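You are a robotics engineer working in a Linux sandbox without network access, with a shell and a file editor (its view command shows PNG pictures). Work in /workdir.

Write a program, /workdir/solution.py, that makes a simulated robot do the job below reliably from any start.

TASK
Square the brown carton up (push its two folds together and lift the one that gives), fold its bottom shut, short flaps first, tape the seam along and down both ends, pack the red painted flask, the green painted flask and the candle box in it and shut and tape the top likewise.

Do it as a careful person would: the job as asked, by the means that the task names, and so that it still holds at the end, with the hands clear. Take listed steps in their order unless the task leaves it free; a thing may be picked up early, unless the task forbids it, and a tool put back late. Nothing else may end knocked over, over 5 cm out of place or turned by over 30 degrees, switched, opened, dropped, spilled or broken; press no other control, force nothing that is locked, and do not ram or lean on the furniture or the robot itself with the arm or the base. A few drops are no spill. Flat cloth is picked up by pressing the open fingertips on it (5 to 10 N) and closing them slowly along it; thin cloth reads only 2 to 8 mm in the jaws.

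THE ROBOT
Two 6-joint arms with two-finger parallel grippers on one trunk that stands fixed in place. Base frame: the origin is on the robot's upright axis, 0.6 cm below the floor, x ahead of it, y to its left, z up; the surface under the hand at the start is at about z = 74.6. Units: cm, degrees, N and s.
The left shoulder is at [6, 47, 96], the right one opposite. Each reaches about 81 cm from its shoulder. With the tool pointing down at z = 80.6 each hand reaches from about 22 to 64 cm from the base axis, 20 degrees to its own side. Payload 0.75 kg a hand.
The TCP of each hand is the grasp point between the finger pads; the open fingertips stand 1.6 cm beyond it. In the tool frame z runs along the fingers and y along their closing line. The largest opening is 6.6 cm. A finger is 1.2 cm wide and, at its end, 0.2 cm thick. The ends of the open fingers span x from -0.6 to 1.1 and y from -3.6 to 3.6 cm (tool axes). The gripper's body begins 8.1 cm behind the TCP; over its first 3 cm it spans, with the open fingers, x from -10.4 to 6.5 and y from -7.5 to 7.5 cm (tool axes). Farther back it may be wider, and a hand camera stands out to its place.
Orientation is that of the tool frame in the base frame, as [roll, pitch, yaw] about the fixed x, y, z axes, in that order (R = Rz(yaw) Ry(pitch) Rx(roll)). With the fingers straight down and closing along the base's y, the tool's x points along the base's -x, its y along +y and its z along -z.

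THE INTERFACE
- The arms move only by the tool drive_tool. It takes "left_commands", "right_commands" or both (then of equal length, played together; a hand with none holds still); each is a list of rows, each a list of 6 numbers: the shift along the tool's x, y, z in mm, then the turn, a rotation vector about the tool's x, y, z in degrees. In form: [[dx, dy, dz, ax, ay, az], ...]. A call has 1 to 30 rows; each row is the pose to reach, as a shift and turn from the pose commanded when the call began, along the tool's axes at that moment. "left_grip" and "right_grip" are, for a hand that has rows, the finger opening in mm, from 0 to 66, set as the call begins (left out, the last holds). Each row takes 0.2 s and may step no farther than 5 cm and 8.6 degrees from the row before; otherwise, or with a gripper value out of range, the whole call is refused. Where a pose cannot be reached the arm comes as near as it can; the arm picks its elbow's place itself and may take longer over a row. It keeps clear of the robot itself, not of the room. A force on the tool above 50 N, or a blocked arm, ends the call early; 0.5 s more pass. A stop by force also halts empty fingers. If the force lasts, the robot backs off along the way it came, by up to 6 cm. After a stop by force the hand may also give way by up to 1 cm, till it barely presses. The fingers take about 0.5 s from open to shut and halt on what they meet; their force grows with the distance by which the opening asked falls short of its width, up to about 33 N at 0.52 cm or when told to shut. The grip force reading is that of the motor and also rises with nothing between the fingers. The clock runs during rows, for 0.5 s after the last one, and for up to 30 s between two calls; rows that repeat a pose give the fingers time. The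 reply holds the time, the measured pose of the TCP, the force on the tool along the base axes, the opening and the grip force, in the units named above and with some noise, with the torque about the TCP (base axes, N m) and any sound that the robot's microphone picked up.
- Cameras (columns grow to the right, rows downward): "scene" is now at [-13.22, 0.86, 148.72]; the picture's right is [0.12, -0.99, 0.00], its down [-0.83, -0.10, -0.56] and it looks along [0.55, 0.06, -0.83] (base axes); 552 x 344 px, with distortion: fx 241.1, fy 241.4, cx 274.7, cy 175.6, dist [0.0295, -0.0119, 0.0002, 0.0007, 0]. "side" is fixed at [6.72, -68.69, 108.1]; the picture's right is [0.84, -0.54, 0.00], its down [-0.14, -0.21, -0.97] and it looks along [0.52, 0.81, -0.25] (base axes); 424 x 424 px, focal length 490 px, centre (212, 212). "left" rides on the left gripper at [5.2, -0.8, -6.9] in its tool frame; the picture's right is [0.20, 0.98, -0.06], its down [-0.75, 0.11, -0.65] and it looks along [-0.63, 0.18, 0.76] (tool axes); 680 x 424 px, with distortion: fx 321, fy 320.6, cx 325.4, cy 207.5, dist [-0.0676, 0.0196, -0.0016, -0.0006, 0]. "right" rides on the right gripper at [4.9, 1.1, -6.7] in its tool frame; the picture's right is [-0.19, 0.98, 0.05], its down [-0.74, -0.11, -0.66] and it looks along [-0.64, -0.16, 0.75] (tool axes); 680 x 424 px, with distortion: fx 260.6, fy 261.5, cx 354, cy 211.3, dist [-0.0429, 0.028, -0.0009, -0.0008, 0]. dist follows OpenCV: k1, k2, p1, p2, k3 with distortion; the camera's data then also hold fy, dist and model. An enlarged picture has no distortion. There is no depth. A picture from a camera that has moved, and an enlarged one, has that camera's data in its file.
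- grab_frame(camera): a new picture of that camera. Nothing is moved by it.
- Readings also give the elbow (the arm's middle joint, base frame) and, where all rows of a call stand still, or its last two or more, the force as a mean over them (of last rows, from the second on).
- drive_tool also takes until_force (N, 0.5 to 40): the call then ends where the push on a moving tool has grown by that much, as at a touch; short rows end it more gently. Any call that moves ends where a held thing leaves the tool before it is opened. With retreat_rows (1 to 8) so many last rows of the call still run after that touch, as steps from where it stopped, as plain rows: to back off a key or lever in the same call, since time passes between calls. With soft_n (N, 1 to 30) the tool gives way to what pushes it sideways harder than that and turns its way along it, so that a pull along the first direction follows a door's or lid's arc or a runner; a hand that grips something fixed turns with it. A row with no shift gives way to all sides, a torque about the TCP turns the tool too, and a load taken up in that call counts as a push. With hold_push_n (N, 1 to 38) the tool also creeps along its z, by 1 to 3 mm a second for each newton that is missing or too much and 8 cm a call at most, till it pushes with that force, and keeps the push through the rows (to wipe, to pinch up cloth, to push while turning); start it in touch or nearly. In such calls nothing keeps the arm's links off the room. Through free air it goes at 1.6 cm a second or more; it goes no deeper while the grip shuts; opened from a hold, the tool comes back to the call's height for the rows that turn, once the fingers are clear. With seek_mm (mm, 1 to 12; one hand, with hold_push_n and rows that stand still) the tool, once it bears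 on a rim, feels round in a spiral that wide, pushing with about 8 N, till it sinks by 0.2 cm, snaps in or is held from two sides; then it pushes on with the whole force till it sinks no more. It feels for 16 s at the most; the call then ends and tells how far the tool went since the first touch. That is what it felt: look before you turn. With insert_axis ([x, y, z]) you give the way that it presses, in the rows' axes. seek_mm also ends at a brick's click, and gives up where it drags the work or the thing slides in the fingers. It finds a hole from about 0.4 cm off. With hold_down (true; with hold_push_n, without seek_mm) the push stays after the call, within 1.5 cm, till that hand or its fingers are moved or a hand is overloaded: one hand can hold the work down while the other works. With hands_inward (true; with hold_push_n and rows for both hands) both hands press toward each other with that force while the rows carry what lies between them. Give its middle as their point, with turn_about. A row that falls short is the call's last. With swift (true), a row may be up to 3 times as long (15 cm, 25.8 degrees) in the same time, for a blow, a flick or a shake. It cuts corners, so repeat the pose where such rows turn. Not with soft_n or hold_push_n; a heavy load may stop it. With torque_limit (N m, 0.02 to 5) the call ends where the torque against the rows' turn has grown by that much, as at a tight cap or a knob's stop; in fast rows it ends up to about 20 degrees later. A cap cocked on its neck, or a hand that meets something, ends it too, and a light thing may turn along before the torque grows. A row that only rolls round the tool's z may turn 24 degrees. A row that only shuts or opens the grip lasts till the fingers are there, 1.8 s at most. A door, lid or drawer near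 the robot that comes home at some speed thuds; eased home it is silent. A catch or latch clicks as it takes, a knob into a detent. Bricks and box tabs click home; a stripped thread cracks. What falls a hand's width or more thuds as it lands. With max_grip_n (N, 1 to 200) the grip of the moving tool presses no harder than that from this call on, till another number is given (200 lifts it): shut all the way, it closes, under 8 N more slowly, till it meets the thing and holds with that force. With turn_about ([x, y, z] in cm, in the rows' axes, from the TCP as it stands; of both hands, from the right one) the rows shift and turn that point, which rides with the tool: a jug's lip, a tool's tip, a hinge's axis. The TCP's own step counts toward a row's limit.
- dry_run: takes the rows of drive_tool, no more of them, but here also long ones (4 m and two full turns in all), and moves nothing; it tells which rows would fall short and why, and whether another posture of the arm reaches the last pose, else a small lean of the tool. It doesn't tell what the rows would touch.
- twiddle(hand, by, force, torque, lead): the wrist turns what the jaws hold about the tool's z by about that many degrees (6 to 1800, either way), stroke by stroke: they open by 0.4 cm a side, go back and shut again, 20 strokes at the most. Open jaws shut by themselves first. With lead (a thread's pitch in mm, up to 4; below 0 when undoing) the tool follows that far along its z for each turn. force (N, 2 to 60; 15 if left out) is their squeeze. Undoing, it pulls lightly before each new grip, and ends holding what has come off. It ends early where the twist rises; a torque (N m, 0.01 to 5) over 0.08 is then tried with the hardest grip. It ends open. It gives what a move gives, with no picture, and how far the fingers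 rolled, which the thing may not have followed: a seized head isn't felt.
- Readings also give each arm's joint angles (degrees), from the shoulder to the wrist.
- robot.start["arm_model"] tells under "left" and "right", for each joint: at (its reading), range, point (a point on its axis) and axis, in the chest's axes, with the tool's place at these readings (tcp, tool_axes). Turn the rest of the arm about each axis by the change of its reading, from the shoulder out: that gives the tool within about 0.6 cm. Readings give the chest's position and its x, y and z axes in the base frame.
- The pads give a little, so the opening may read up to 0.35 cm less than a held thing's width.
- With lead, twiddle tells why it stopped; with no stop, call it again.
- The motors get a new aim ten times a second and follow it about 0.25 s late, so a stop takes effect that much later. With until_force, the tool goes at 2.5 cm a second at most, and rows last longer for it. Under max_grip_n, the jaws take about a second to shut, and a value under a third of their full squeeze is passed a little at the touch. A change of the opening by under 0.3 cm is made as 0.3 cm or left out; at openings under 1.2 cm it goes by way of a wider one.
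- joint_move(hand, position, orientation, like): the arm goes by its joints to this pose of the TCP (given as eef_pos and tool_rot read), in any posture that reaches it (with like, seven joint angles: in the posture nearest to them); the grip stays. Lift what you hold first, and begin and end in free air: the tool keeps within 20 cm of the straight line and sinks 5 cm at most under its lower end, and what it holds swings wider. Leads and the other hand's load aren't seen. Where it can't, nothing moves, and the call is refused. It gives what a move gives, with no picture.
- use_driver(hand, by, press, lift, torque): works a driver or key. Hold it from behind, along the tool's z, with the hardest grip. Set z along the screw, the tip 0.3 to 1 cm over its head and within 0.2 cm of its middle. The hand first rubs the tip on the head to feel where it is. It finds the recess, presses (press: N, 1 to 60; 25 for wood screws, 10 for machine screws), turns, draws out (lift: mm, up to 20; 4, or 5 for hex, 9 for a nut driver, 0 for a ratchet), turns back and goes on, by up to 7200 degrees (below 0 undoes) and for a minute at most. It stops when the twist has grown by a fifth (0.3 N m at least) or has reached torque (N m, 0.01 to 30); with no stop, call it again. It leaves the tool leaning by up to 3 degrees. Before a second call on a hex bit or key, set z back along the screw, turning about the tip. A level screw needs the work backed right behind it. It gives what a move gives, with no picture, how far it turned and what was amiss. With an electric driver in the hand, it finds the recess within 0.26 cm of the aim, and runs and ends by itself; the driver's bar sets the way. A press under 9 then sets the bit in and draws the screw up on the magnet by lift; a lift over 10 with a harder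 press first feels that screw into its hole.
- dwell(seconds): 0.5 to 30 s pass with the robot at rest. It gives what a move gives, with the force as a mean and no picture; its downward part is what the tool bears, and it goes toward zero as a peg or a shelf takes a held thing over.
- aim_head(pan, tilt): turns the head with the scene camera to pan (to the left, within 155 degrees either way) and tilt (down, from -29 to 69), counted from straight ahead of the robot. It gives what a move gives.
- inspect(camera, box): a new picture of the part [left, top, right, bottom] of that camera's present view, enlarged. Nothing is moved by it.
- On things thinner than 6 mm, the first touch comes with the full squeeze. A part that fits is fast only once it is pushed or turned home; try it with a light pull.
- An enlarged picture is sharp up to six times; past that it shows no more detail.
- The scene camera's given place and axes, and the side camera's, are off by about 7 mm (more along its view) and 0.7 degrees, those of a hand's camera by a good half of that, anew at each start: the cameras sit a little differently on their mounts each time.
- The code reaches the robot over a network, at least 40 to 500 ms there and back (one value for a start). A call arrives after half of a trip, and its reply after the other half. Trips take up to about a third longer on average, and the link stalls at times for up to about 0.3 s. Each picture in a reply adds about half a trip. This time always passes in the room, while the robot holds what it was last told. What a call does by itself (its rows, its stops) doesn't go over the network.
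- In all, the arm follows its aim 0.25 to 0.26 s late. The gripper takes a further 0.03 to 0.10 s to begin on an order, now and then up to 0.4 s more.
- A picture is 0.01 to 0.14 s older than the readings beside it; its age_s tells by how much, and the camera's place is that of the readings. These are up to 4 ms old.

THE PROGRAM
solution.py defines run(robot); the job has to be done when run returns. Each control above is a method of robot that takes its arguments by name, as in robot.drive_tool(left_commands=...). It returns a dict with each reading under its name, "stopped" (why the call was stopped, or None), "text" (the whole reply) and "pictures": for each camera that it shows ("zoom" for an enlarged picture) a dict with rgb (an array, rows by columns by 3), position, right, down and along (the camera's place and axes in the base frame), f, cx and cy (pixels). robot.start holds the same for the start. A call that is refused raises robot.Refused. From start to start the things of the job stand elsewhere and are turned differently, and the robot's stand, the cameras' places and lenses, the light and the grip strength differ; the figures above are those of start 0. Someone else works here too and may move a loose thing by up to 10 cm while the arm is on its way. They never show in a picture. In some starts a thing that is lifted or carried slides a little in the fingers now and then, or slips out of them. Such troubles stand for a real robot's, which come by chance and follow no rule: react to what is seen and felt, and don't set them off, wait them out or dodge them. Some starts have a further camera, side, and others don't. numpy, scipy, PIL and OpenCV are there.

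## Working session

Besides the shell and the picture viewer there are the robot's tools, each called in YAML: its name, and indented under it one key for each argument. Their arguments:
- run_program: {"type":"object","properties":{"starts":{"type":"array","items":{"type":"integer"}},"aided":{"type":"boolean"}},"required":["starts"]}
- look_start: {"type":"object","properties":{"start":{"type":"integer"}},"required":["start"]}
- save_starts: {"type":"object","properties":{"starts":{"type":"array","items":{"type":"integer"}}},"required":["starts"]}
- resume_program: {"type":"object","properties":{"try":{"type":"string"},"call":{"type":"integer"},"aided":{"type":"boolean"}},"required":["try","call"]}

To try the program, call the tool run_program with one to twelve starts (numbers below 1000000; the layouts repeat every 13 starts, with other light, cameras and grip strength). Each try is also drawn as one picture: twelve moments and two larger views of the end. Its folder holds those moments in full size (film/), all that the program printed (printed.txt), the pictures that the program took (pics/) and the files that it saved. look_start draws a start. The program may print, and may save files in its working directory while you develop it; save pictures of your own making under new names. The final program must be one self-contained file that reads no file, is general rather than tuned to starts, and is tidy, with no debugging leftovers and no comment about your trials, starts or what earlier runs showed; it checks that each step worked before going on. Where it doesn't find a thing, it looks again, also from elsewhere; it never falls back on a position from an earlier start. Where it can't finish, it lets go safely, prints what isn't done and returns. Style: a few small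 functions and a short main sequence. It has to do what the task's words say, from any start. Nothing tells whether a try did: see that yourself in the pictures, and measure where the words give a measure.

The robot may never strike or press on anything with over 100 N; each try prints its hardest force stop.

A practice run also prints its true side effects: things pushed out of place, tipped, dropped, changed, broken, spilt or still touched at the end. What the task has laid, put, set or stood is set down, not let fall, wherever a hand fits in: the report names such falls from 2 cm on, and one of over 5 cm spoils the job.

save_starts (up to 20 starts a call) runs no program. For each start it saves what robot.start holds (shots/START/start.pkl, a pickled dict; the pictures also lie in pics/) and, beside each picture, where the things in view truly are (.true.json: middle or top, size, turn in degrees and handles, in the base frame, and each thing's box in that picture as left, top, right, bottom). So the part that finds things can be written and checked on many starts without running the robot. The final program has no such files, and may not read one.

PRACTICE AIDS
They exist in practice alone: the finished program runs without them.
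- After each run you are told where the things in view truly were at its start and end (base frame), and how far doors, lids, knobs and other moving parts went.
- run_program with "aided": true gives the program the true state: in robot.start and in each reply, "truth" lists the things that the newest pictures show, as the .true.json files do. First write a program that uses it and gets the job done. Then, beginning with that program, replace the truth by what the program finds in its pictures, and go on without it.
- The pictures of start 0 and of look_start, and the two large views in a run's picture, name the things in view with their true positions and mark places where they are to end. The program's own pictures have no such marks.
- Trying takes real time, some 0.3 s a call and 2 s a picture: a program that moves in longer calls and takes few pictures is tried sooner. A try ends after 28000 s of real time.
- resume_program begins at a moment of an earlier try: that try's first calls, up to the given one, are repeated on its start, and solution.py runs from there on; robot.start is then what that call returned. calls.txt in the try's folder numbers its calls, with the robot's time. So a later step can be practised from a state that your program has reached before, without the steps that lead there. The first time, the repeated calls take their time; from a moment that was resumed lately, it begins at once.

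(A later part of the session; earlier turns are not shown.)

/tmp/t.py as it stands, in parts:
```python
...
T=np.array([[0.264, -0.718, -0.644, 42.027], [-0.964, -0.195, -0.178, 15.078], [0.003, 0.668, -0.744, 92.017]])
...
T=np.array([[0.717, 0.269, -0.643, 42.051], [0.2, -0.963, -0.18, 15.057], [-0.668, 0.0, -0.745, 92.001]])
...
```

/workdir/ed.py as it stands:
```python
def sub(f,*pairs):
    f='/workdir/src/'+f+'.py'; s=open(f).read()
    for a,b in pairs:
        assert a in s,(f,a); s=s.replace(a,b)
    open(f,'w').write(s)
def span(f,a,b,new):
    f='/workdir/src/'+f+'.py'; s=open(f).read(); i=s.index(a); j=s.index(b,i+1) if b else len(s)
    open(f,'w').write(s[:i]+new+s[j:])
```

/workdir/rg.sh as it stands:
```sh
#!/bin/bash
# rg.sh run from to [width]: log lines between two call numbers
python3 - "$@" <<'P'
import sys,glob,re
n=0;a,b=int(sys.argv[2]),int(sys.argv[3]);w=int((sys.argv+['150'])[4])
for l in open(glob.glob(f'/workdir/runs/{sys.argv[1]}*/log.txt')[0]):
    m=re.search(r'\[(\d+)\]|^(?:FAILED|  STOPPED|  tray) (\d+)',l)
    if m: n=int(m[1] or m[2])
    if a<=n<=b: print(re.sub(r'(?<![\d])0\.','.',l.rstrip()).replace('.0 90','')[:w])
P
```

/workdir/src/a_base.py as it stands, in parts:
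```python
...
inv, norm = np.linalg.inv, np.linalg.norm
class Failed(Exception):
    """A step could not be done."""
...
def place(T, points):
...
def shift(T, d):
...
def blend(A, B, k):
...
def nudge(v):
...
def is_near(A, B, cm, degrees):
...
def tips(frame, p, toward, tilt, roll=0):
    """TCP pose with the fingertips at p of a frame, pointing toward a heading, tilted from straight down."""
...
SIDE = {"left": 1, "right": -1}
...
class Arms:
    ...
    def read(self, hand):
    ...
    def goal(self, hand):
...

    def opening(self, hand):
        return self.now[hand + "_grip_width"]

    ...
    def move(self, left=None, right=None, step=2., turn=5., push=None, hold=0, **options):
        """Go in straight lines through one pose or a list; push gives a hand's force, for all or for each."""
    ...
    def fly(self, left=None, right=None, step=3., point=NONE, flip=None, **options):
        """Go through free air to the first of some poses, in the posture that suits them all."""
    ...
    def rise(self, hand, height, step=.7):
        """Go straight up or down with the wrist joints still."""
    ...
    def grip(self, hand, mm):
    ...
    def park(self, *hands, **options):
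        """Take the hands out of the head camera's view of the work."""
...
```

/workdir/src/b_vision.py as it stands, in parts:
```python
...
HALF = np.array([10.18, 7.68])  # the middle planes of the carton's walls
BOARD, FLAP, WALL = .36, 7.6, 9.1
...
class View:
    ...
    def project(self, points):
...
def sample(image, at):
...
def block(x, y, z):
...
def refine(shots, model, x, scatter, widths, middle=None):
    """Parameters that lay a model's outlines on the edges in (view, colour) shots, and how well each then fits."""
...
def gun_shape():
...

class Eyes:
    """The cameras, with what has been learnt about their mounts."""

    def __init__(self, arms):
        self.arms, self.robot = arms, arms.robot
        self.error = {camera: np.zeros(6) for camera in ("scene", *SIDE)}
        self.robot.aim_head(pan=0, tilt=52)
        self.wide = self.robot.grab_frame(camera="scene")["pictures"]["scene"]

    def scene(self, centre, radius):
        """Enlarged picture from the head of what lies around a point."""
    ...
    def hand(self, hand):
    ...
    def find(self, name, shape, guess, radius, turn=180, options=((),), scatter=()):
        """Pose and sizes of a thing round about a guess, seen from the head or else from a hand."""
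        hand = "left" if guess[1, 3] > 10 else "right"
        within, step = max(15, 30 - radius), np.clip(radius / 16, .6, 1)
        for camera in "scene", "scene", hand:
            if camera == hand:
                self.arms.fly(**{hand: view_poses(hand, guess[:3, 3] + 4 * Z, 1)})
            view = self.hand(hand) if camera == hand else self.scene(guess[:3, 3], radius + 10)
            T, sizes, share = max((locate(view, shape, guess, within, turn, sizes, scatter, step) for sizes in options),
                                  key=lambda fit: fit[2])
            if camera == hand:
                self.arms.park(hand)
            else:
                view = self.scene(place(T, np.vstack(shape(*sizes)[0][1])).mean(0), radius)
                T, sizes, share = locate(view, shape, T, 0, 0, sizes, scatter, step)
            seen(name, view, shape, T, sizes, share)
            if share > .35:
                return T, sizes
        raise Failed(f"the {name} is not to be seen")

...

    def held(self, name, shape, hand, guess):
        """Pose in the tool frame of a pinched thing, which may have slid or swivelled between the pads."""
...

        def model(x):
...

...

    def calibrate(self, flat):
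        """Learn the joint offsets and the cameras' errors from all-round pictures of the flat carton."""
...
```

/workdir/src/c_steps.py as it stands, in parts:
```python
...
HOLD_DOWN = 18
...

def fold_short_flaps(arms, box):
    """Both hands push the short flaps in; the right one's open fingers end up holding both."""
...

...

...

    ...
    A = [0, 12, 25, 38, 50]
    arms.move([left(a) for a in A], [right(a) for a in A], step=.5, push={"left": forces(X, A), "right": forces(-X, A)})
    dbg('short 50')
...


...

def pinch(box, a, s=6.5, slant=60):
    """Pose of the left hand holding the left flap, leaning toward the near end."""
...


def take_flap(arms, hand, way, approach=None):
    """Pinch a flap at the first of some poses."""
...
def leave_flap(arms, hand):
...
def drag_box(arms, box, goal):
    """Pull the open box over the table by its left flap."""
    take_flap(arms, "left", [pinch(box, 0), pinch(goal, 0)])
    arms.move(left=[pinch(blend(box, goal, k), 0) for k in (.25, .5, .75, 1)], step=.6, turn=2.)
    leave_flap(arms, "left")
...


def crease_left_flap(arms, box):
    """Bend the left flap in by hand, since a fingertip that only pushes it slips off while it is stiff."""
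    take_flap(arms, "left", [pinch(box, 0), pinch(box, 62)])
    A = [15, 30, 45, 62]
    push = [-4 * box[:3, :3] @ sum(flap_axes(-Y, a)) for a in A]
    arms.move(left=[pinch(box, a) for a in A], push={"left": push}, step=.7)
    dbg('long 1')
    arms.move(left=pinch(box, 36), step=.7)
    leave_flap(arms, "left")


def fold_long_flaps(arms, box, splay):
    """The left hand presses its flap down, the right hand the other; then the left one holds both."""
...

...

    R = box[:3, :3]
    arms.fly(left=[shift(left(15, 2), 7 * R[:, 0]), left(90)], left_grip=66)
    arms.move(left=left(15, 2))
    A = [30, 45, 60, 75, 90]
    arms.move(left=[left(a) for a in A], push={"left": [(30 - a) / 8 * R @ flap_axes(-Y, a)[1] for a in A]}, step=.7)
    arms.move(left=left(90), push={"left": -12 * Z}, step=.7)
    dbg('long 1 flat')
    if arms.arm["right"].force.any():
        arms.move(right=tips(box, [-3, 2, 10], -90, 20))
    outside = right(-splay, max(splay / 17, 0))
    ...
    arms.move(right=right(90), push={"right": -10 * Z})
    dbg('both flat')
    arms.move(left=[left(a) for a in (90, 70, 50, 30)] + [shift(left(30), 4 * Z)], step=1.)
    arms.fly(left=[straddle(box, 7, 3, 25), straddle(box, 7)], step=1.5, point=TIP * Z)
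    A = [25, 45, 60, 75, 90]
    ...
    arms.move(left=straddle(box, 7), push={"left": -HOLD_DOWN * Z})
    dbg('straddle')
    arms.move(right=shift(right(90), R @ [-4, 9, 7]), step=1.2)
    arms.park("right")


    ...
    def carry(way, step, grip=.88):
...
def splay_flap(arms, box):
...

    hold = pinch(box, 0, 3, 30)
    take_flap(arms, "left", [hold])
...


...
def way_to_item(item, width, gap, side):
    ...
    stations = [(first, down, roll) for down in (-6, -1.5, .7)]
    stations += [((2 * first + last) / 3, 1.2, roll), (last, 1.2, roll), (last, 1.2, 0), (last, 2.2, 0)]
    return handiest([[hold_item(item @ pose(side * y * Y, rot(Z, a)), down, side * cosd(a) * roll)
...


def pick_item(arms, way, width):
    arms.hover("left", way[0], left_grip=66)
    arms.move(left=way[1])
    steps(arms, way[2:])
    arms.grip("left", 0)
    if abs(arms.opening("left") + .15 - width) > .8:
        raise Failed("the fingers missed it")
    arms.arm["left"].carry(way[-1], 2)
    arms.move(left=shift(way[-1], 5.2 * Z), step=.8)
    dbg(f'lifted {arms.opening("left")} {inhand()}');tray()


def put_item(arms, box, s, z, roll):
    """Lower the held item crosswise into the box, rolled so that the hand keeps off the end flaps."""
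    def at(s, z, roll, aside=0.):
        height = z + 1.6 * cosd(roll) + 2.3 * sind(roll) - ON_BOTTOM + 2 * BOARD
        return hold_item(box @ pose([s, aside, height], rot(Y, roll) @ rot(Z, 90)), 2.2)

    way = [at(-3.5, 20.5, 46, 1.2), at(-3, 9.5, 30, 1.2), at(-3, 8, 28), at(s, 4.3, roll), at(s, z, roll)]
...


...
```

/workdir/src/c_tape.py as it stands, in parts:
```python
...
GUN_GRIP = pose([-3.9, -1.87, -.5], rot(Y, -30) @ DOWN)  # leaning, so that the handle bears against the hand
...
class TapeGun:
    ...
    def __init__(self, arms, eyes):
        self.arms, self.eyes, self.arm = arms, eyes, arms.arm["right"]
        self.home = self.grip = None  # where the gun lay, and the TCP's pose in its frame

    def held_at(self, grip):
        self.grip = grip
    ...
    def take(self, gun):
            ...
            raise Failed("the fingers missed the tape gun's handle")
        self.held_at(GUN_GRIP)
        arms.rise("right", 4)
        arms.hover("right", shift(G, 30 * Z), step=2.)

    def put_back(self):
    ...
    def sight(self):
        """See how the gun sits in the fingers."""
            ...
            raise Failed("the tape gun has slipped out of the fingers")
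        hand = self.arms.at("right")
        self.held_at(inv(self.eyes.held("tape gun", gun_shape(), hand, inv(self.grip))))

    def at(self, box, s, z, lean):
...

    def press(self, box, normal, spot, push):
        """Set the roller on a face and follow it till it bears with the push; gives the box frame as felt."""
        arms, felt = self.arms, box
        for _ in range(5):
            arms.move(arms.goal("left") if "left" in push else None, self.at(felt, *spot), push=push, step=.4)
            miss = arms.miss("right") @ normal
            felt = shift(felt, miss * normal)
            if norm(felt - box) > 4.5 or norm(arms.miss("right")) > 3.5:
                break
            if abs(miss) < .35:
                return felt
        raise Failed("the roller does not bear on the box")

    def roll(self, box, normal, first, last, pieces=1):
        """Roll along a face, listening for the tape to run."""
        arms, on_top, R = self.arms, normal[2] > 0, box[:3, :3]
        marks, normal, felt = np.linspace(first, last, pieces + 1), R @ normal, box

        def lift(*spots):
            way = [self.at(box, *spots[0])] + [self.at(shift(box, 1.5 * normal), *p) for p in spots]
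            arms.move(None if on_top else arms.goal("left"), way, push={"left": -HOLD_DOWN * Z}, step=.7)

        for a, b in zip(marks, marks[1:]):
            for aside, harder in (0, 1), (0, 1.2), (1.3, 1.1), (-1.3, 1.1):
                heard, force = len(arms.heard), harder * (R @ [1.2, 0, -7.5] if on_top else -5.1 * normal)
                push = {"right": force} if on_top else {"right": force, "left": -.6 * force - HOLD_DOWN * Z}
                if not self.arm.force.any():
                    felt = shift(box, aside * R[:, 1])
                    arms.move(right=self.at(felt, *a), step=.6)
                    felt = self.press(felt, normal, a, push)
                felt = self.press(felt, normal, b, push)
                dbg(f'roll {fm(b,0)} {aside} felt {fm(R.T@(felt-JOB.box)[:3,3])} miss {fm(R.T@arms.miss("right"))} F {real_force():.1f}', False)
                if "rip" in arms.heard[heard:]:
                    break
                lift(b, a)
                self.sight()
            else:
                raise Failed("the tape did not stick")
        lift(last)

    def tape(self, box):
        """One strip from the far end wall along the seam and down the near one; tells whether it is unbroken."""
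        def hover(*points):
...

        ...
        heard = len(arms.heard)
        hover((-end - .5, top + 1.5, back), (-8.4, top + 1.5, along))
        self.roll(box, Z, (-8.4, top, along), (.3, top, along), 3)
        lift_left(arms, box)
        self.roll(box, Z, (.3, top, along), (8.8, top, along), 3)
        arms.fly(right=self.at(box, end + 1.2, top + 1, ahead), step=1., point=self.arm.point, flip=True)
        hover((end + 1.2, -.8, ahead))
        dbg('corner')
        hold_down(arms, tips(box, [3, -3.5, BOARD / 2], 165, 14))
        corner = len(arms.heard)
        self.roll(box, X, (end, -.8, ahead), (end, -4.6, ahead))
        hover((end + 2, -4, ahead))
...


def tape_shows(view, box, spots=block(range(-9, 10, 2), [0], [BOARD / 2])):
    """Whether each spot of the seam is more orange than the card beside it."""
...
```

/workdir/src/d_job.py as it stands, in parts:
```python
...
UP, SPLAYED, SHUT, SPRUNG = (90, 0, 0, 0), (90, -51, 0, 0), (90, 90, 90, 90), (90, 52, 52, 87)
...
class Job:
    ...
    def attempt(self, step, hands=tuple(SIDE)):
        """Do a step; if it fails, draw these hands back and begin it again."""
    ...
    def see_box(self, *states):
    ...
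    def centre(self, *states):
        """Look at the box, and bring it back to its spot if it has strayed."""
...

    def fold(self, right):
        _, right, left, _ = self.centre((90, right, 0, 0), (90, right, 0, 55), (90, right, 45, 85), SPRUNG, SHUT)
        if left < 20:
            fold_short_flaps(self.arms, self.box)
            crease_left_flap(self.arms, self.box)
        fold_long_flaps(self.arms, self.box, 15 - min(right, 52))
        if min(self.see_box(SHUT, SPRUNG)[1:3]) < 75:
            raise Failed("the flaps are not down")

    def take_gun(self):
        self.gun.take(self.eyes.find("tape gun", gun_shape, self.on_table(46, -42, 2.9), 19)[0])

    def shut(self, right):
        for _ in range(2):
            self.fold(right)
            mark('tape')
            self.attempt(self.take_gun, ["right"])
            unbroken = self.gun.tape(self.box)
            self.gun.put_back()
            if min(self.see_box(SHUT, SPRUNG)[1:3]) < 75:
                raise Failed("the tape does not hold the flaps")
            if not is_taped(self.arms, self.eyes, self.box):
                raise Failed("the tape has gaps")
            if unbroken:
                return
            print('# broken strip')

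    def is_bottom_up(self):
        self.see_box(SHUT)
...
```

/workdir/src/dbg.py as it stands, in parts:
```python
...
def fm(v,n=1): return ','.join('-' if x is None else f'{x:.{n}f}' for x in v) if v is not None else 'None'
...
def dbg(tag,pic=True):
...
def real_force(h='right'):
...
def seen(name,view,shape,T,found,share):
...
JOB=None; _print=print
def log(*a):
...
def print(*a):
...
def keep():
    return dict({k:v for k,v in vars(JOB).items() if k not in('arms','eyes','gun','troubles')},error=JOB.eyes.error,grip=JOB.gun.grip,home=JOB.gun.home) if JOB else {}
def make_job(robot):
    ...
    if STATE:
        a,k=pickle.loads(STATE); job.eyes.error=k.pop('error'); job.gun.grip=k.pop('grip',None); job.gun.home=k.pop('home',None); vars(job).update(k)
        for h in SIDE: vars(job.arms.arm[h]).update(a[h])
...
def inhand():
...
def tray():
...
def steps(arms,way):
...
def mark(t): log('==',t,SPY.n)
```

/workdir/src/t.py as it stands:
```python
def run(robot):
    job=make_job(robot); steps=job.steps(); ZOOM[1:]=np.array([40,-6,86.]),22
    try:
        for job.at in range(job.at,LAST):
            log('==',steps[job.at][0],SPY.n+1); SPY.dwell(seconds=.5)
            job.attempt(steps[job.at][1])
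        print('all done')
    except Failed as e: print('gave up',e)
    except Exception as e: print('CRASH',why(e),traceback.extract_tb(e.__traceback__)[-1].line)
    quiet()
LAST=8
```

```bash
cd /workdir && cp -r src src_093 && cat > /tmp/e.py <<'E'
exec(open('/workdir/ed.py').read())
sub('b_vision',('''class Eyes:
''','''def merit(view, shape, T, sizes, share):
    """How good a fit is, by its edges and by the area of its colour that it takes in."""
    (colour, parts), mask = shape(*sizes)[0], np.zeros(view.rgb.shape[:2], np.uint8)
    for part in parts:
        cv2.fillConvexPoly(mask, cv2.convexHull(np.int32(view.project(place(T, part)))), 1)
    return share * np.nansum(2 * colour(view)[mask > 0] - 1)**3


class Eyes:
'''),('key=lambda fit: fit[2])','key=lambda fit: merit(view, shape, *fit))'))
sub('a_base',('''    def opening(self, hand):''','''    def expect(self, trouble, *hands):
        """Hands that press on the work stay near their aim as long as the work is where it should be."""
        if any(norm(self.miss(hand)) > 1.5 for hand in hands):
            raise Failed(trouble)

    def opening(self, hand):'''))
sub('c_steps',('''    arms.fly(left=[shift(left(15, 2), 7 * R[:, 0]), left(90)], left_grip=66)
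    arms.move(left=left(15, 2))
''','''    arms.fly(left=[shift(left(15, 2), R @ [9, 0, 2]), left(90)], left_grip=0)
    arms.move(left=[shift(left(15, 2), 7 * R[:, 0]), left(15, 2)], step=1.5, left_grip=66)
'''),('''    arms.move(left=pinch(box, 36), step=.7)
    leave_flap(arms, "left")
''','''    arms.move(left=pinch(box, 36), step=.7)
    leave_flap(arms, "left")
    arms.rise("left", 4, 1.5)
    dbg('left flap')
'''),('''    dbg('long 1 flat')
''','''    dbg('long 1 flat')
    arms.expect("the first long flap is not down", *SIDE)
'''),('''    dbg('both flat')
''','''    dbg('both flat')
    arms.expect("the second long flap is not down", *SIDE)
'''),('''    dbg('straddle')
''','''    dbg('straddle')
    arms.expect("the long flaps are not held", *SIDE)
'''),('(last, 1.2, 0), (last, 2.2, 0)]','(last, 1.4, 0), (last, 2.2, 0)]'))
span('c_steps','def pick_item','def put_item','''def pick_item(arms, way, width):
    """A first, shallow grip brings both fingers inside the tray's rim; the second one reaches under the item's middle."""
    arms.hover("left", way[0], left_grip=66)
    arms.move(left=way[1])
    steps(arms, way[2:-1])
    arms.grip("left", 0)
    log('# first grip', arms.opening("left"))
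    arms.grip("left", 10 * max(arms.opening("left"), width - .8) + 7)
    arms.move(left=way[-1], step=.3)
    arms.grip("left", 0)
    if abs(arms.opening("left") + .15 - width) > .8:
        raise Failed("the fingers missed it")
    arms.arm["left"].carry(way[-1], 2)
    arms.move(left=shift(way[-1], 5.2 * Z), step=.8)
    dbg(f'lifted {arms.opening("left")} {inhand()}');tray()


''')
sub('c_tape',('''        self.home = self.grip = None  # where the gun lay, and the TCP's pose in its frame
''','''        self.home = self.grip = None  # where the gun lay, and the TCP's pose in its frame
        self.width = np.inf  # of the handle
'''),('''        hand = self.arms.at("right")
        self.held_at(inv(self.eyes.held("tape gun", gun_shape(), hand, inv(self.grip))))
''','''        self.width = min(self.width, self.arms.opening("right"))
        self.held_at(inv(self.eyes.held(gun_shape(), self.arms.at("right"), inv(self.grip))))
'''),('''        self.held_at(GUN_GRIP)
''','''        self.width = arms.opening("right")
        self.held_at(GUN_GRIP)
'''))
span('c_tape','    def press','    def tape(','''    def press(self, box, normal, spot, push):
        """Take the roller to a spot and follow the face till it bears; gives the box frame as felt, or None."""
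        arms, felt = self.arms, box
        for _ in range(5):
            arms.move(arms.goal("left") if "left" in push else None, self.at(felt, *spot), push=push, step=.4)
            if arms.opening("right") > self.width + .065:  # more would only twist the handle in the jaws
                return felt
            miss = arms.miss("right") @ normal
            felt = shift(felt, miss * normal)
            if norm(felt - box) > 4 or norm(arms.miss("right")) > 3.5:
                return None
            if abs(miss) < .35:
                return felt
        return None

    def roll(self, box, normal, first, last, pieces=1):
        """Roll along a face, listening for the tape to run."""
        arms, on_top, R = self.arms, normal[2] > 0, box[:3, :3]
        marks, normal, felt = np.linspace(first, last, pieces + 1), R @ normal, box

        def lift(*spots):
            way = [self.at(box, *spots[0])] + [self.at(shift(box, 1.5 * normal), *p) for p in spots]
            if felt is None:
                way[0] = shift(arms.goal("right"), arms.miss("right"))
                way[0] = shift(way[0], (way[1] - way[0])[:3, 3] @ normal * normal)
            arms.move(None if on_top else arms.goal("left"), way, push={"left": -HOLD_DOWN * Z}, step=.7)

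        for a, b in zip(marks, marks[1:]):
            for aside, harder in (0, 1), (0, 1.2), (1.3, 1.1), (-1.3, 1.1):
                heard, force = len(arms.heard), harder * (R @ [1.2, 0, -7.5] if on_top else -5.1 * normal)
                push = {"right": force} if on_top else {"right": force, "left": -.6 * force - HOLD_DOWN * Z}
                if not self.arm.force.any():
                    felt = shift(box, aside * R[:, 1])
                    arms.move(right=self.at(felt, *a), step=.6)
                    felt = self.press(felt, normal, a, push)
                if felt is not None:
                    felt = self.press(felt, normal, b, push)
                dbg(f'roll {fm(b,0)} {aside} felt {felt is not None and fm(R.T@(felt-JOB.box)[:3,3])} miss {fm(R.T@arms.miss("right"))} F {real_force():.1f}', False)
                if felt is not None and "rip" in arms.heard[heard:]:
                    break
                lift(b, a)
                self.sight()
            else:
                raise Failed("the tape did not stick")
        lift(last)

''')
sub('c_tape',('''(-8.4, top + 1.5, along))
''','''(-8.4, top + 1.5, along))
        self.sight()
'''),('''        hover((end + 1.2, -.8, ahead))
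''','''        self.sight()
        hover((end + 1.2, -1.3, ahead))
'''),('self.roll(box, X, (end, -.8, ahead)','self.roll(box, X, (end, -1.3, ahead)'))
span('c_tape','def tape_shows',None,'''def tape_shows(view, box, spots=block(range(-9, 10, 2), [0], [BOARD / 2]), contrast=.22):
    """Whether each spot of the seam is more orange than the card beside it."""
    orange = np.log((view.rgb[..., 0] + .02) / (view.rgb[..., 2] + .02))
    on, beside = (np.median([sample(orange, view.project(place(box, spots + y * Y))) for y in ys], axis=0)
                  for ys in ((-1, 0, 1), (-5, -4, 4, 5)))
    seen('tape ' + fm(on - beside, 2).replace('0.', '.'), view, partial(box_shape, 90), box, SHUT, 0)
    return on - beside > contrast


def count_gaps(arms, eyes, box):
    """At how many spots along the seam and down both ends no tape is seen."""
    end, above = block([HALF[0] + BOARD / 2], [0], [-1, -2.7, -4.4]), eyes.scene(box[:3, 3], 15)
    arms.fly(right=tips(box, [-21, 17, 6], -52, 20), right_grip=66)
    behind = eyes.hand("right")
    arms.park("right")
    shows = tape_shows(above, box), tape_shows(above, box, end, .06), tape_shows(behind, box, end * [-1, 1, 1], .06)
    return np.sum(~np.concatenate(shows))
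''')
span('b_vision','    def held','    def calibrate','''    def held(self, shape, hand, guess):
        """Pose in the tool frame of a pinched thing, which may have slid or swivelled between the pads."""
        view = self.scene((hand @ guess)[:3, 3], 20)

        def model(x):
            return [[place(hand @ nudge(x) @ guess, part) for part in parts] for _, parts in shape]

        x, share = refine([(view, colour(view)) for colour, _ in shape], model, np.zeros(6),
                          np.array([.8, .1, .8, .5, 8, .5]), (40, 24, 14, 8, 4, 3))
        seen('gun ' + fm(x) + ' ' + fm(share, 2), view, lambda: shape, hand @ nudge(x) @ guess, (), share.max())
        return nudge(x) @ guess if share.max() > .3 else guess

''')
span('d_job','    def fold','    def take_gun','''    def fold(self, right):
        begun = [(90, a, left, ends) for a in {right, right / 4} for left, ends in ((0, 0), (0, 55), (45, 85))]
        _, right, left, _ = self.centre(*begun, SPRUNG, SHUT)
        before = self.box
        if left < 20:
            fold_short_flaps(self.arms, self.box)
            crease_left_flap(self.arms, self.box)
        fold_long_flaps(self.arms, self.box, 15 - min(right, 52))
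        self.see_box(SHUT)
        if not is_near(before, self.box, 4, 12):
            raise Failed("the box has slid away under the hands")

''')
span('d_job','    def shut','    def is_bottom_up','''    def shut(self, right):
        """Fold the upper flaps and tape them; a strip that breaks or has gaps gets another over it."""
        for strip in range(3):
            self.fold(right)
            mark('tape')
            self.attempt(self.take_gun, ["right"])
            unbroken = self.gun.tape(self.box)
            self.gun.put_back()
            self.see_box(SHUT, SPRUNG)
            gaps = count_gaps(self.arms, self.eyes, self.box)
            if (not gaps and unbroken) or (strip and gaps <= 2 * unbroken):
                return
            print('# another strip', gaps, unbroken)
        raise Failed("the tape has gaps")

''')
E
python3 /tmp/e.py && ./mk.sh && ./rg.sh 093_start23 420 470 150 | grep -vE "tray|items" | head -30
```

```text
# box [424] 38.7,-.7,82.9 155 (92,-50,3,2) s.81
FAILED 427 pack>centre>drag_box>take_flap the fingers missed the flap
failed [428] C 46.3,2.6,78.4 -30 t2,0,1,-51 l-.0,-.3,-.2 r.0,-.2,.1
# box [437] 42.8,-3.1,82.9 151 (92,-51,3,1) s.78
FAILED 440 pack>centre>drag_box>take_flap the fingers missed the flap
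failed [441] C 50.6,-.2,78.4 -35 l.0,-.1,-.1 r-.2,.1,.2
# box [450] 46.7,-5.6,82.9 146 (92,-50,3,1) s.84
FAILED 453 pack>centre>drag_box>take_flap the fingers missed the flap
failed [454] C 55.2,-3.4,78.4 -41 t1,0,1,-51 l.1,-.2,-.1 r-.1,-.1,.1
gave up the fingers missed the flap
```

```bash
cd /workdir && cat > /tmp/e.py <<'E'
exec(open('/workdir/ed.py').read())
sub('c_steps',('def pinch(box, a, s=6.5, slant=60):','def pinch(box, a=0, s=3., slant=30):'),
('[pinch(box, 0), pinch(goal, 0)]','[pinch(box), pinch(goal)]'),('pinch(blend(box, goal, k), 0)','pinch(blend(box, goal, k))'),
('''    take_flap(arms, "left", [pinch(box, 0), pinch(box, 62)])
''','''    left = partial(pinch, box, s=6.5, slant=60)
    take_flap(arms, "left", [left(0), left(62)])
'''),('[pinch(box, a) for a in A]','[left(a) for a in A]'),('pinch(box, 36)','left(36)'),('pinch(box, 0, 3, 30)','pinch(box)'))
sub('dbg',("grip=JOB.gun.grip,","grip=JOB.gun.grip,width=JOB.gun.width,"),("job.gun.home=k.pop('home',None);","job.gun.home=k.pop('home',None); job.gun.width=k.pop('width',2.19);"))
E
python3 /tmp/e.py && ./mk.sh
```

```text
(no output)
```

run_program:
  starts: [20,23,25,21,24,26]
  aided: true

```text
start 20: the program ran to its end; ended at 1120 s after 506 calls; force stops 0; side effects: none; picture: runs/094_start20/film.png
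truly, at the start (base frame, cm): brown carton middle [39.1, -0.7, 73.3], turned -103.0 degrees; red painted flask middle [29.8, 24.0, 75.2], turned 99.0 degrees; brown carton inside top [35.2, 0.2, 81.0], turned -103.0 degrees; green painted flask middle [37.6, 24.7, 75.2], turned -76.0 degrees; candle box middle [44.9, 27.3, 75.1], turned 88.0 degrees; brown carton back wall middle [35.8, -15.3, 74.2], turned to 178.0 degrees (shut 90.0, open 0.0); brown carton back bottom flap middle [27.7, -13.5, 74.2], turned to 0.0 degrees (shut 90.0, open 0.0); brown carton left wall middle [39.6, 1.8, 74.0], turned to 2.0 degrees (shut 90.0, open 0.0); brown carton front bottom flap middle [30.9, 1.1, 73.3], turned to 0.0 degrees (shut 90.0, open 0.0); brown carton left bottom flap middle [31.8, 3.5, 74.0], turned to 0.0 degrees (shut 90.0, open 0.0); brown carton right wall middle [35.3, -17.8, 73.6], turned to 2.0 degrees (shut 90.0, open 0.0); brown carton right bottom flap middle [27.5, -16.0, 73.6], turned to -0.0 degrees (shut 90.0, open 0.0); brown carton back top flap middle [44.0, -17.1, 74.2], turned to 0.0 degrees (shut 90.0, open 0.0); brown carton front top flap middle [47.3, -2.5, 73.3], turned to 0.0 degrees (shut 90.0, open 0.0); brown carton left top flap middle [47.4, 0.0, 74.0], turned to 0.0 degrees (shut 90.0, open 0.0); brown carton right top flap middle [43.1, -19.5, 73.6], turned to -0.0 degrees (shut 90.0, open 0.0)
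truly, at the end (base frame, cm): brown carton middle [45.4, 3.2, 77.9], turned -37.0 degrees; red painted flask middle [46.2, -6.5, 75.5], turned -121.0 degrees; brown carton inside top [40.8, -3.0, 73.9], turned -37.0 degrees; green painted flask middle [40.7, -2.5, 75.3], turned 53.0 degrees; candle box middle [43.3, -4.8, 78.5], turned 55.0 degrees; order tray middle [37.8, 25.7, 73.9], turned -79.0 degrees; checked cloth middle [53.1, 54.8, 75.2], its own corners [[59.8, 55.4, 76.2], [59.7, 47.8, 73.3], [60.0, 49.8, 76.0], [47.5, 64.9, 73.2]], 22% lying open
truly, parts that move: brown carton back wall turns from 90 (shut) to 0 (open) degrees: 178 at the start, 45 to 178 on the way, 91.5 at the end; brown carton back bottom flap turns from 90 (shut) to 0 (open) degrees: 0 at the start, -1.8 to 90.3 on the way, 90 at the end; brown carton left wall turns from 90 (shut) to 0 (open) degrees: 2 at the start, 2 to 135 on the way, 88.5 at the end; brown carton front bottom flap turns from 90 (shut) to 0 (open) degrees: 0 at the start, -1.6 to 90.6 on the way, 90 at the end; brown carton left bottom flap turns from 90 (shut) to 0 (open) degrees: 0 at the start, 0 to 96.2 on the way, 89.7 at the end; brown carton right wall turns from 90 (shut) to 0 (open) degrees: 2 at the start, 2 to 135 on the way, 88.5 at the end; brown carton right bottom flap turns from 90 (shut) to 0 (open) degrees: -0 at the start, -0.1 to 109.6 on the way, 89.7 at the end; brown carton back top flap turns from 90 (shut) to 0 (open) degrees: 0 at the start, -98.9 to 90.3 on the way, 90.3 at the end
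all done

start 23: the program ran to its end; ended at 1094 s after 501 calls; force stops 0; side effects: none; picture: runs/094_start23/film.png
truly, at the start (base frame, cm): brown carton middle [41.9, -7.1, 73.8], turned -88.0 degrees; red painted flask middle [36.4, 18.4, 75.8], turned 90.0 degrees; brown carton inside top [38.0, -7.3, 81.5], turned -88.0 degrees; green painted flask middle [45.3, 17.8, 75.8], turned -101.0 degrees; candle box middle [54.1, 17.4, 75.6], turned 82.0 degrees; order tray middle [45.1, 18.8, 74.5], turned -93.0 degrees; brown carton left bottom flap middle [33.9, -4.9, 74.5], turned to 0.0 degrees (shut 90.0, open 0.0); brown carton front bottom flap middle [33.6, -7.4, 73.8], turned to 0.0 degrees (shut 90.0, open 0.0); brown carton left wall middle [41.9, -4.6, 74.5], turned to 2.0 degrees (shut 90.0, open 0.0); brown carton back bottom flap middle [34.1, -22.4, 74.7], turned to 0.0 degrees (shut 90.0, open 0.0); brown carton back wall middle [42.5, -22.1, 74.7], turned to 178.0 degrees (shut 90.0, open 0.0); brown carton left top flap middle [49.8, -4.3, 74.5], turned to 0.0 degrees (shut 90.0, open 0.0); brown carton front top flap middle [50.3, -6.8, 73.8], turned to 0.0 degrees (shut 90.0, open 0.0); brown carton back top flap middle [50.9, -21.8, 74.7], turned to 0.0 degrees (shut 90.0, open 0.0); checked cloth middle [65.9, 44.7, 75.7], its own corners [[72.7, 44.3, 76.7], [71.4, 36.8, 73.8], [72.0, 38.7, 76.5], [61.9, 55.5, 73.7]], 22% lying open
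truly, at the end (base frame, cm): brown carton middle [45.8, 2.0, 78.4], turned -39.0 degrees; red painted flask middle [45.7, -7.7, 75.9], turned -127.0 degrees; brown carton inside top [41.0, -4.0, 74.4], turned -39.0 degrees; green painted flask middle [40.7, -3.2, 75.7], turned -135.0 degrees; candle box middle [40.7, -6.8, 78.1], turned 55.0 degrees; order tray middle [44.5, 18.8, 74.5], turned -93.0 degrees
truly, parts that move: brown carton left bottom flap turns from 90 (shut) to 0 (open) degrees: 0 at the start, 0 to 95.5 on the way, 89.7 at the end; brown carton front bottom flap turns from 90 (shut) to 0 (open) degrees: 0 at the start, -0.8 to 90.4 on the way, 90 at the end; brown carton left wall turns from 90 (shut) to 0 (open) degrees: 2 at the start, 2 to 135 on the way, 92.3 at the end; brown carton back bottom flap turns from 90 (shut) to 0 (open) degrees: 0 at the start, -1.8 to 90.3 on the way, 90 at the end; brown carton back wall turns from 90 (shut) to 0 (open) degrees: 178 at the start, 45 to 178 on the way, 87.7 at the end; brown carton left top flap turns from 90 (shut) to 0 (open) degrees: 0 at the start, -1 to 107.1 on the way, 90 at the end; brown carton front top flap turns from 90 (shut) to 0 (open) degrees: 0 at the start, -1.8 to 90.5 on the way, 90.3 at the end; brown carton back top flap turns from 90 (shut) to 0 (open) degrees: 0 at the start, -99.9 to 90.3 on the way, 90.3 at the end
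all done

start 25: the program ran to its end; ended at 1167 s after 497 calls; force stops 0; side effects: none; picture: runs/094_start25/film.png
truly, at the start (base frame, cm): brown carton middle [44.7, -6.1, 73.2], turned -109.0 degrees; red painted flask middle [39.6, 21.6, 75.0], turned 97.0 degrees; brown carton inside top [41.0, -4.8, 80.8], turned -109.0 degrees; green painted flask middle [48.5, 21.8, 75.0], turned -93.0 degrees; candle box middle [56.3, 21.0, 74.9], turned 81.0 degrees; brown carton left bottom flap middle [38.0, -1.1, 73.8], turned to 0.0 degrees (shut 90.0, open 0.0); brown carton front bottom flap middle [36.8, -3.3, 73.2], turned to 0.0 degrees (shut 90.0, open 0.0); brown carton back bottom flap middle [31.8, -17.4, 74.1], turned to 0.0 degrees (shut 90.0, open 0.0); brown carton left wall middle [45.6, -3.7, 73.8], turned to 2.0 degrees (shut 90.0, open 0.0); brown carton back wall middle [39.7, -20.2, 74.1], turned to 178.0 degrees (shut 90.0, open 0.0); brown carton left top flap middle [53.1, -6.4, 73.8], turned to 0.0 degrees (shut 90.0, open 0.0); brown carton front top flap middle [52.6, -8.9, 73.2], turned to 0.0 degrees (shut 90.0, open 0.0); brown carton back top flap middle [47.7, -23.0, 74.1], turned to 0.0 degrees (shut 90.0, open 0.0); order tray middle [47.0, 22.2, 73.8], turned -90.0 degrees; leaflet middle [76.8, -13.4, 86.3], turned -92.0 degrees
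truly, at the end (base frame, cm): brown carton middle [44.9, 4.3, 77.7], turned -36.0 degrees; red painted flask middle [45.7, -5.9, 75.2], turned 58.0 degrees; brown carton inside top [40.4, -1.9, 73.8], turned -36.0 degrees; green painted flask middle [40.5, -1.5, 75.2], turned -133.0 degrees; candle box middle [43.2, -3.7, 78.1], turned 52.0 degrees; order tray middle [45.8, 22.3, 73.8], turned -90.0 degrees
truly, parts that move: brown carton left bottom flap turns from 90 (shut) to 0 (open) degrees: 0 at the start, 0 to 96.1 on the way, 89.7 at the end; brown carton front bottom flap turns from 90 (shut) to 0 (open) degrees: 0 at the start, -1.2 to 90.7 on the way, 90 at the end; brown carton back bottom flap turns from 90 (shut) to 0 (open) degrees: 0 at the start, -1.8 to 90.3 on the way, 90 at the end; brown carton left wall turns from 90 (shut) to 0 (open) degrees: 2 at the start, 2 to 135 on the way, 89.2 at the end; brown carton back wall turns from 90 (shut) to 0 (open) degrees: 178 at the start, 45 to 178 on the way, 90.8 at the end; brown carton left top flap turns from 90 (shut) to 0 (open) degrees: 0 at the start, -1.8 to 107.8 on the way, 90 at the end; brown carton front top flap turns from 90 (shut) to 0 (open) degrees: 0 at the start, -3.2 to 90.6 on the way, 90.3 at the end; brown carton back top flap turns from 90 (shut) to 0 (open) degrees: 0 at the start, -100.5 to 90.3 on the way, 90.3 at the end
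all done

start 21: the program ran to its end; ended at 1124 s after 501 calls; force stops 0; side effects: none; picture: runs/094_start21/film.png
truly, at the start (base frame, cm): brown carton middle [47.0, -7.4, 74.0], turned -95.0 degrees; red painted flask middle [42.3, 24.8, 76.0], turned 86.0 degrees; brown carton inside top [43.0, -7.0, 81.7], turned -95.0 degrees; green painted flask middle [50.5, 26.2, 76.0], turned -99.0 degrees; candle box middle [59.6, 25.7, 75.9], turned 111.0 degrees; order tray middle [51.3, 25.8, 74.7], turned -90.0 degrees; brown carton left bottom flap middle [39.2, -4.2, 74.7], turned to 0.0 degrees (shut 90.0, open 0.0); brown carton front bottom flap middle [38.6, -6.7, 74.0], turned to 0.0 degrees (shut 90.0, open 0.0); brown carton back bottom flap middle [37.4, -21.6, 74.9], turned to 0.0 degrees (shut 90.0, open 0.0); brown carton left wall middle [47.2, -4.9, 74.7], turned to 2.0 degrees (shut 90.0, open 0.0); brown carton back wall middle [45.7, -22.3, 74.9], turned to 178.0 degrees (shut 90.0, open 0.0); brown carton left top flap middle [55.2, -5.6, 74.7], turned to 0.0 degrees (shut 90.0, open 0.0); brown carton front top flap middle [55.3, -8.1, 74.0], turned to 0.0 degrees (shut 90.0, open 0.0); brown carton back top flap middle [54.1, -23.0, 74.9], turned to 0.0 degrees (shut 90.0, open 0.0); red tape gun middle [49.1, -42.2, 76.8], turned 50.0 degrees; checked cloth middle [66.6, 50.1, 75.9], its own corners [[73.4, 50.1, 76.9], [72.6, 42.6, 74.0], [73.1, 44.6, 76.7], [62.0, 60.7, 73.9]], 22% lying open
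truly, at the end (base frame, cm): brown carton middle [45.5, 4.0, 78.6], turned -35.0 degrees; red painted flask middle [46.4, -5.4, 76.2], turned 59.0 degrees; brown carton inside top [41.0, -2.3, 74.6], turned -35.0 degrees; green painted flask middle [40.8, -2.0, 77.0], turned -125.0 degrees; candle box middle [46.8, -4.1, 79.7], turned 61.0 degrees; order tray middle [50.8, 25.8, 74.7], turned -91.0 degrees
truly, parts that move: brown carton left bottom flap turns from 90 (shut) to 0 (open) degrees: 0 at the start, 0 to 93.9 on the way, 89.7 at the end; brown carton front bottom flap turns from 90 (shut) to 0 (open) degrees: 0 at the start, -1.2 to 90.5 on the way, 90 at the end; brown carton back bottom flap turns from 90 (shut) to 0 (open) degrees: 0 at the start, -1.9 to 90.3 on the way, 90 at the end; brown carton left wall turns from 90 (shut) to 0 (open) degrees: 2 at the start, 2 to 135 on the way, 90.1 at the end; brown carton back wall turns from 90 (shut) to 0 (open) degrees: 178 at the start, 45 to 178 on the way, 89.9 at the end; brown carton left top flap turns from 90 (shut) to 0 (open) degrees: 0 at the start, -2.4 to 106.1 on the way, 90 at the end; brown carton front top flap turns from 90 (shut) to 0 (open) degrees: 0 at the start, -2.1 to 90.4 on the way, 90.3 at the end; brown carton back top flap turns from 90 (shut) to 0 (open) degrees: 0 at the start, -101.2 to 90.3 on the way, 90.3 at the end
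all done

start 24: the program ran to its end; ended at 1071 s after 518 calls; force stops 0; side effects: none; picture: runs/094_start24/film.png
truly, at the start (base frame, cm): brown carton middle [39.8, -2.1, 74.1], turned -57.0 degrees; red painted flask middle [42.8, 31.7, 76.0], turned 88.0 degrees; brown carton inside top [36.4, -4.2, 81.7], turned -57.0 degrees; green painted flask middle [34.8, 27.9, 76.0], turned 94.0 degrees; candle box middle [49.9, 33.0, 76.0], turned 89.0 degrees; brown carton left bottom flap middle [31.7, -4.3, 74.7], turned to 0.0 degrees (shut 90.0, open 0.0); brown carton left wall middle [38.4, 0.0, 74.7], turned to 2.0 degrees (shut 90.0, open 0.0); order tray middle [42.7, 29.9, 74.7], turned -87.0 degrees; brown carton front bottom flap middle [32.7, -6.6, 74.1], turned to 0.0 degrees (shut 90.0, open 0.0); brown carton left top flap middle [45.1, 4.3, 74.7], turned to 0.0 degrees (shut 90.0, open 0.0); brown carton front top flap middle [46.8, 2.4, 74.1], turned to 0.0 degrees (shut 90.0, open 0.0); brown carton back wall middle [47.8, -14.7, 75.0], turned to 178.0 degrees (shut 90.0, open 0.0); brown carton back bottom flap middle [40.8, -19.2, 75.0], turned to 0.0 degrees (shut 90.0, open 0.0); brown carton right bottom flap middle [42.4, -21.2, 74.3], turned to -0.0 degrees (shut 90.0, open 0.0); brown carton back top flap middle [54.9, -10.2, 75.0], turned to 0.0 degrees (shut 90.0, open 0.0); checked cloth middle [56.2, 57.1, 75.9], its own corners [[62.9, 57.8, 77.0], [62.9, 50.2, 74.0], [63.2, 52.2, 76.8], [50.5, 67.2, 74.0]], 22% lying open
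truly, at the end (base frame, cm): brown carton middle [44.4, 3.7, 78.6], turned -33.0 degrees; red painted flask middle [45.7, -6.0, 76.2], turned 61.0 degrees; brown carton inside top [40.2, -2.7, 74.7], turned -33.0 degrees; green painted flask middle [40.1, -2.5, 76.0], turned -124.0 degrees; candle box middle [43.0, -4.3, 79.3], turned 52.0 degrees; order tray middle [42.0, 29.9, 74.7], turned -87.0 degrees; checked cloth middle [56.2, 57.1, 75.9], its own corners [[62.9, 57.8, 77.0], [62.9, 50.2, 74.0], [63.2, 52.2, 76.8], [50.5, 67.2, 74.0]], 22% lying open
truly, parts that move: brown carton left bottom flap turns from 90 (shut) to 0 (open) degrees: 0 at the start, 0 to 95.2 on the way, 89.7 at the end; brown carton left wall turns from 90 (shut) to 0 (open) degrees: 2 at the start, 2 to 135 on the way, 88.6 at the end; brown carton front bottom flap turns from 90 (shut) to 0 (open) degrees: 0 at the start, -1.1 to 90.6 on the way, 90 at the end; brown carton left top flap turns from 90 (shut) to 0 (open) degrees: 0 at the start, -1.2 to 105.8 on the way, 90 at the end; brown carton front top flap turns from 90 (shut) to 0 (open) degrees: 0 at the start, -2.4 to 90.5 on the way, 90.3 at the end; brown carton back wall turns from 90 (shut) to 0 (open) degrees: 178 at the start, 45 to 178 on the way, 91.4 at the end; brown carton back bottom flap turns from 90 (shut) to 0 (open) degrees: 0 at the start, -1.8 to 90.3 on the way, 90 at the end; brown carton right bottom flap turns from 90 (shut) to 0 (open) degrees: -0 at the start, -0.1 to 107.4 on the way, 89.7 at the end
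all done

start 26: the program ran to its end; ended at 1057 s after 498 calls; force stops 0; side effects: none; picture: runs/094_start26/film.png
truly, at the start (base frame, cm): brown carton middle [48.3, -3.1, 74.8], turned -82.0 degrees; red painted flask middle [40.6, 32.4, 76.7], turned 63.0 degrees; brown carton inside top [44.4, -3.6, 82.4], turned -82.0 degrees; green painted flask middle [48.3, 29.0, 76.7], turned 78.0 degrees; candle box middle [54.5, 25.6, 76.5], turned 77.0 degrees; order tray middle [47.8, 27.6, 75.4], turned -113.0 degrees; brown carton left bottom flap middle [40.1, -1.6, 75.4], turned to 0.0 degrees (shut 90.0, open 0.0); brown carton front bottom flap middle [40.0, -4.2, 74.8], turned to 0.0 degrees (shut 90.0, open 0.0); brown carton back bottom flap middle [42.0, -19.0, 75.7], turned to 0.0 degrees (shut 90.0, open 0.0); brown carton left wall middle [48.0, -0.6, 75.4], turned to 2.0 degrees (shut 90.0, open 0.0); brown carton right bottom flap middle [42.8, -21.5, 75.0], turned to -0.0 degrees (shut 90.0, open 0.0); brown carton back wall middle [50.3, -17.9, 75.7], turned to 178.0 degrees (shut 90.0, open 0.0); brown carton left top flap middle [55.9, 0.5, 75.4], turned to 0.0 degrees (shut 90.0, open 0.0); brown carton front top flap middle [56.6, -1.9, 74.8], turned to 0.0 degrees (shut 90.0, open 0.0); brown carton back top flap middle [58.6, -16.8, 75.7], turned to 0.0 degrees (shut 90.0, open 0.0)
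truly, at the end (base frame, cm): brown carton middle [46.1, 3.0, 79.3], turned -34.0 degrees; red painted flask middle [47.0, -7.1, 76.8], turned 55.0 degrees; brown carton inside top [41.8, -3.3, 75.4], turned -34.0 degrees; green painted flask middle [40.9, -2.7, 76.8], turned 62.0 degrees; candle box middle [44.9, -3.8, 79.5], turned 50.0 degrees; order tray middle [47.5, 27.5, 75.4], turned -113.0 degrees
truly, parts that move: brown carton left bottom flap turns from 90 (shut) to 0 (open) degrees: 0 at the start, 0 to 92.9 on the way, 89.7 at the end; brown carton front bottom flap turns from 90 (shut) to 0 (open) degrees: 0 at the start, -1 to 90.5 on the way, 90 at the end; brown carton back bottom flap turns from 90 (shut) to 0 (open) degrees: 0 at the start, -1.8 to 90.3 on the way, 90 at the end; brown carton left wall turns from 90 (shut) to 0 (open) degrees: 2 at the start, 2 to 135 on the way, 90 at the end; brown carton right bottom flap turns from 90 (shut) to 0 (open) degrees: -0 at the start, -0.1 to 108.5 on the way, 89.7 at the end; brown carton back wall turns from 90 (shut) to 0 (open) degrees: 178 at the start, 45 to 178 on the way, 90 at the end; brown carton left top flap turns from 90 (shut) to 0 (open) degrees: 0 at the start, -2.1 to 106.6 on the way, 90 at the end; brown carton front top flap turns from 90 (shut) to 0 (open) degrees: 0 at the start, -2.4 to 90.5 on the way, 90.3 at the end
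all done
```

```bash
cd /workdir; for s in 20 21 23 24 25 26; do echo "== $s"; grep -E "^# tape [-.0-9]" runs/094_start$s/log.txt | awk '{printf "%s | ", $3}'; echo; grep -E "first grip|^lifted" runs/094_start$s/log.txt | sed -E 's/\[.*//; s/# first grip/g/' | tr '\n' ' '; echo; grep "items" runs/094_start$s/log.txt | tail -1; grep -c snap runs/094_start$s/log.txt; grep -E "thud" runs/094_start$s/log.txt | cut -c1-80; done; ls runs/094_start21/film | head -20
```

```text
== 20
.56,.55,.54,.55,.55,.54,.57,.56,.56,.58 | .44,.45,.51 | .29,.22,.18 | .56,.55,.54,.54,.54,.56,.57,.56,.56,.58 | .01,-.00,.01,-.05,-.03,-.01,.12,.08,.12,.11 | .55,.55,.54,.54,.56,.54,.54,.56,.55,.56 | .40,.40,.27 | .10,.09,.16 | 
g 5.43 lifted 5.48 in 2.1,-0.2,0.9 tilt 1 low 5.5  g 5.75 lifted 5.75 in 1.8,0.0,0.7 tilt 0 low 5.8  g 4.7 lifted 4.7 in 0.9,0.1,0.6 tilt 1 low 6.0  
  items red -6.1,0.2,-7.0 5 0; gre 0.8,0.2,-7.2 -1 4; can -2.7,0.5,-4.0 0 2;
2
== 21
.61,.60,.62,.60,.63,.63,.62,.64,.64,.64 | .55,.50,.51 | .30,.19,.13 | .62,.60,.62,.63,.61,.64,.64,.64,.64,.66 | .01,-.01,.02,-.03,-.01,.01,.19,.17,.15,.22 | .62,.64,.61,.62,.63,.63,.61,.63,.62,.66 | .25,.21,.15 | .19,.15,.21 | 
g 6.16 lifted 6.16 in 1.2,0.2,1.1 tilt 0 low 5.3  g 5.85 lifted 5.88 in 1.4,0.4,0.6 tilt 1 low 5.5  g 4.16 lifted 4.16 in 1.2,0.2,0.7 tilt 1 low 5.6  
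  items red -5.5,-0.9,-7.2 4 4; gre 0.9,-0.6,-6.4 -1 25; can -5.1,-2.0,-3.6 8 90;
2
== 23
.56,.55,.56,.55,.56,.56,.58,.56,.58,.59 | .44,.37,.36 | .16,.12,.09 | .56,.55,.55,.56,.56,.57,.57,.57,.58,.59 | -.01,.01,.01,-.03,-.00,.00,.11,.15,.14,.12 | .57,.56,.56,.56,.57,.57,.56,.57,.58,.59 | .17,.13,.10 | .22,.19,.26 | 
g 5.21 lifted 5.18 in 1.9,-0.2,1.0 tilt 1 low 5.3  g 5.32 lifted 5.35 in 0.8,0.4,0.4 tilt 1 low 6.3  g 4.62 lifted 4.62 in 0.7,0.2,0.3 tilt 1 low 6.1  
  items red -6.2,1.0,-6.9 1 4; gre 0.3,0.6,-7.1 -6 7; can -1.8,3.3,-4.6 4 14;
2
== 24
.44,.44,.43,.44,.44,.45,.44,.44,.45,.46 | .26,.24,.22 | .26,.21,.18 | .44,.44,.44,.43,.44,.45,.44,.43,.45,.46 | -.00,.00,.01,-.03,-.01,-.01,-.04,-.04,-.03,-.05 | .43,.43,.42,.43,.44,.44,.45,.45,.45,.46 | .17,.15,.15 | .14,.12,.17 | 
g 5.61 lifted 5.61 in 1.1,-0.3,0.8 tilt 1 low 5.8  g 5.21 lifted 5.18 in 1.5,0.3,1.0 tilt 1 low 5.5  g 4.65 lifted 4.65 in 1.1,-0.3,0.6 tilt 0 low 5.8  
  items red -5.8,0.3,-7.1 4 0; gre 1.0,0.3,-7.3 -1 4; can -2.6,0.3,-4.0 -4 2;
2
== 25
.53,.55,.53,.51,.53,.55,.55,.56,.55,.56 | .32,.28,.26 | .29,.18,.17 | .53,.51,.52,.53,.55,.56,.56,.56,.57,.59 | -.01,-.00,-.01,-.02,-.01,-.00,.17,.18,.14,.14 | .54,.53,.54,.52,.54,.54,.54,.55,.55,.56 | .16,.13,.11 | .17,.13,.17 | 
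g 5.49 lifted 5.49 in 1.5,-0.0,0.5 tilt 0 low 6.1  g 5.24 lifted 5.25 in 1.9,0.0,0.2 tilt 0 low 6.1  g 4.33 lifted 4.32 in 2.0,-0.0,0.3 tilt 0 low 6.0  
  items red -6.3,-0.3,-6.8 4 0; gre 0.6,-0.6,-6.8 -7 0; can -3.0,-0.6,-3.9 -2 0;
3
== 26
.68,.65,.67,.65,.66,.67,.67,.68,.71,.72 | .64,.57,.60 | .24,.13,.14 | .69,.66,.69,.67,.65,.67,.68,.69,.70,.71 | -.01,-.00,.02,-.04,-.04,.03,.13,.13,.19,.13 | .73,.65,.66,.68,.65,.70,.67,.68,.68,.68 | .30,.28,.24 | .16,.15,.19 | 
g 6.16 lifted 6.0 in 1.1,0.8,1.0 tilt 1 low 5.5  g 6.12 lifted 6.12 in 0.9,0.8,0.7 tilt 1 low 6.0  g 4.45 lifted 4.45 in 1.1,0.9,0.6 tilt 0 low 5.8  
  items red -7.1,0.3,-7.1 -1 4; gre 0.4,-0.0,-7.2 6 5; can -3.3,-1.2,-4.3 -7 11;
2
00_0s.png
01_44s.png
02_72s.png
03_127s.png
04_190s.png
05_271s.png
06_337s.png
07_479s.png
08_666s.png
09_873s.png
10_971s.png
11_1124s.png
```

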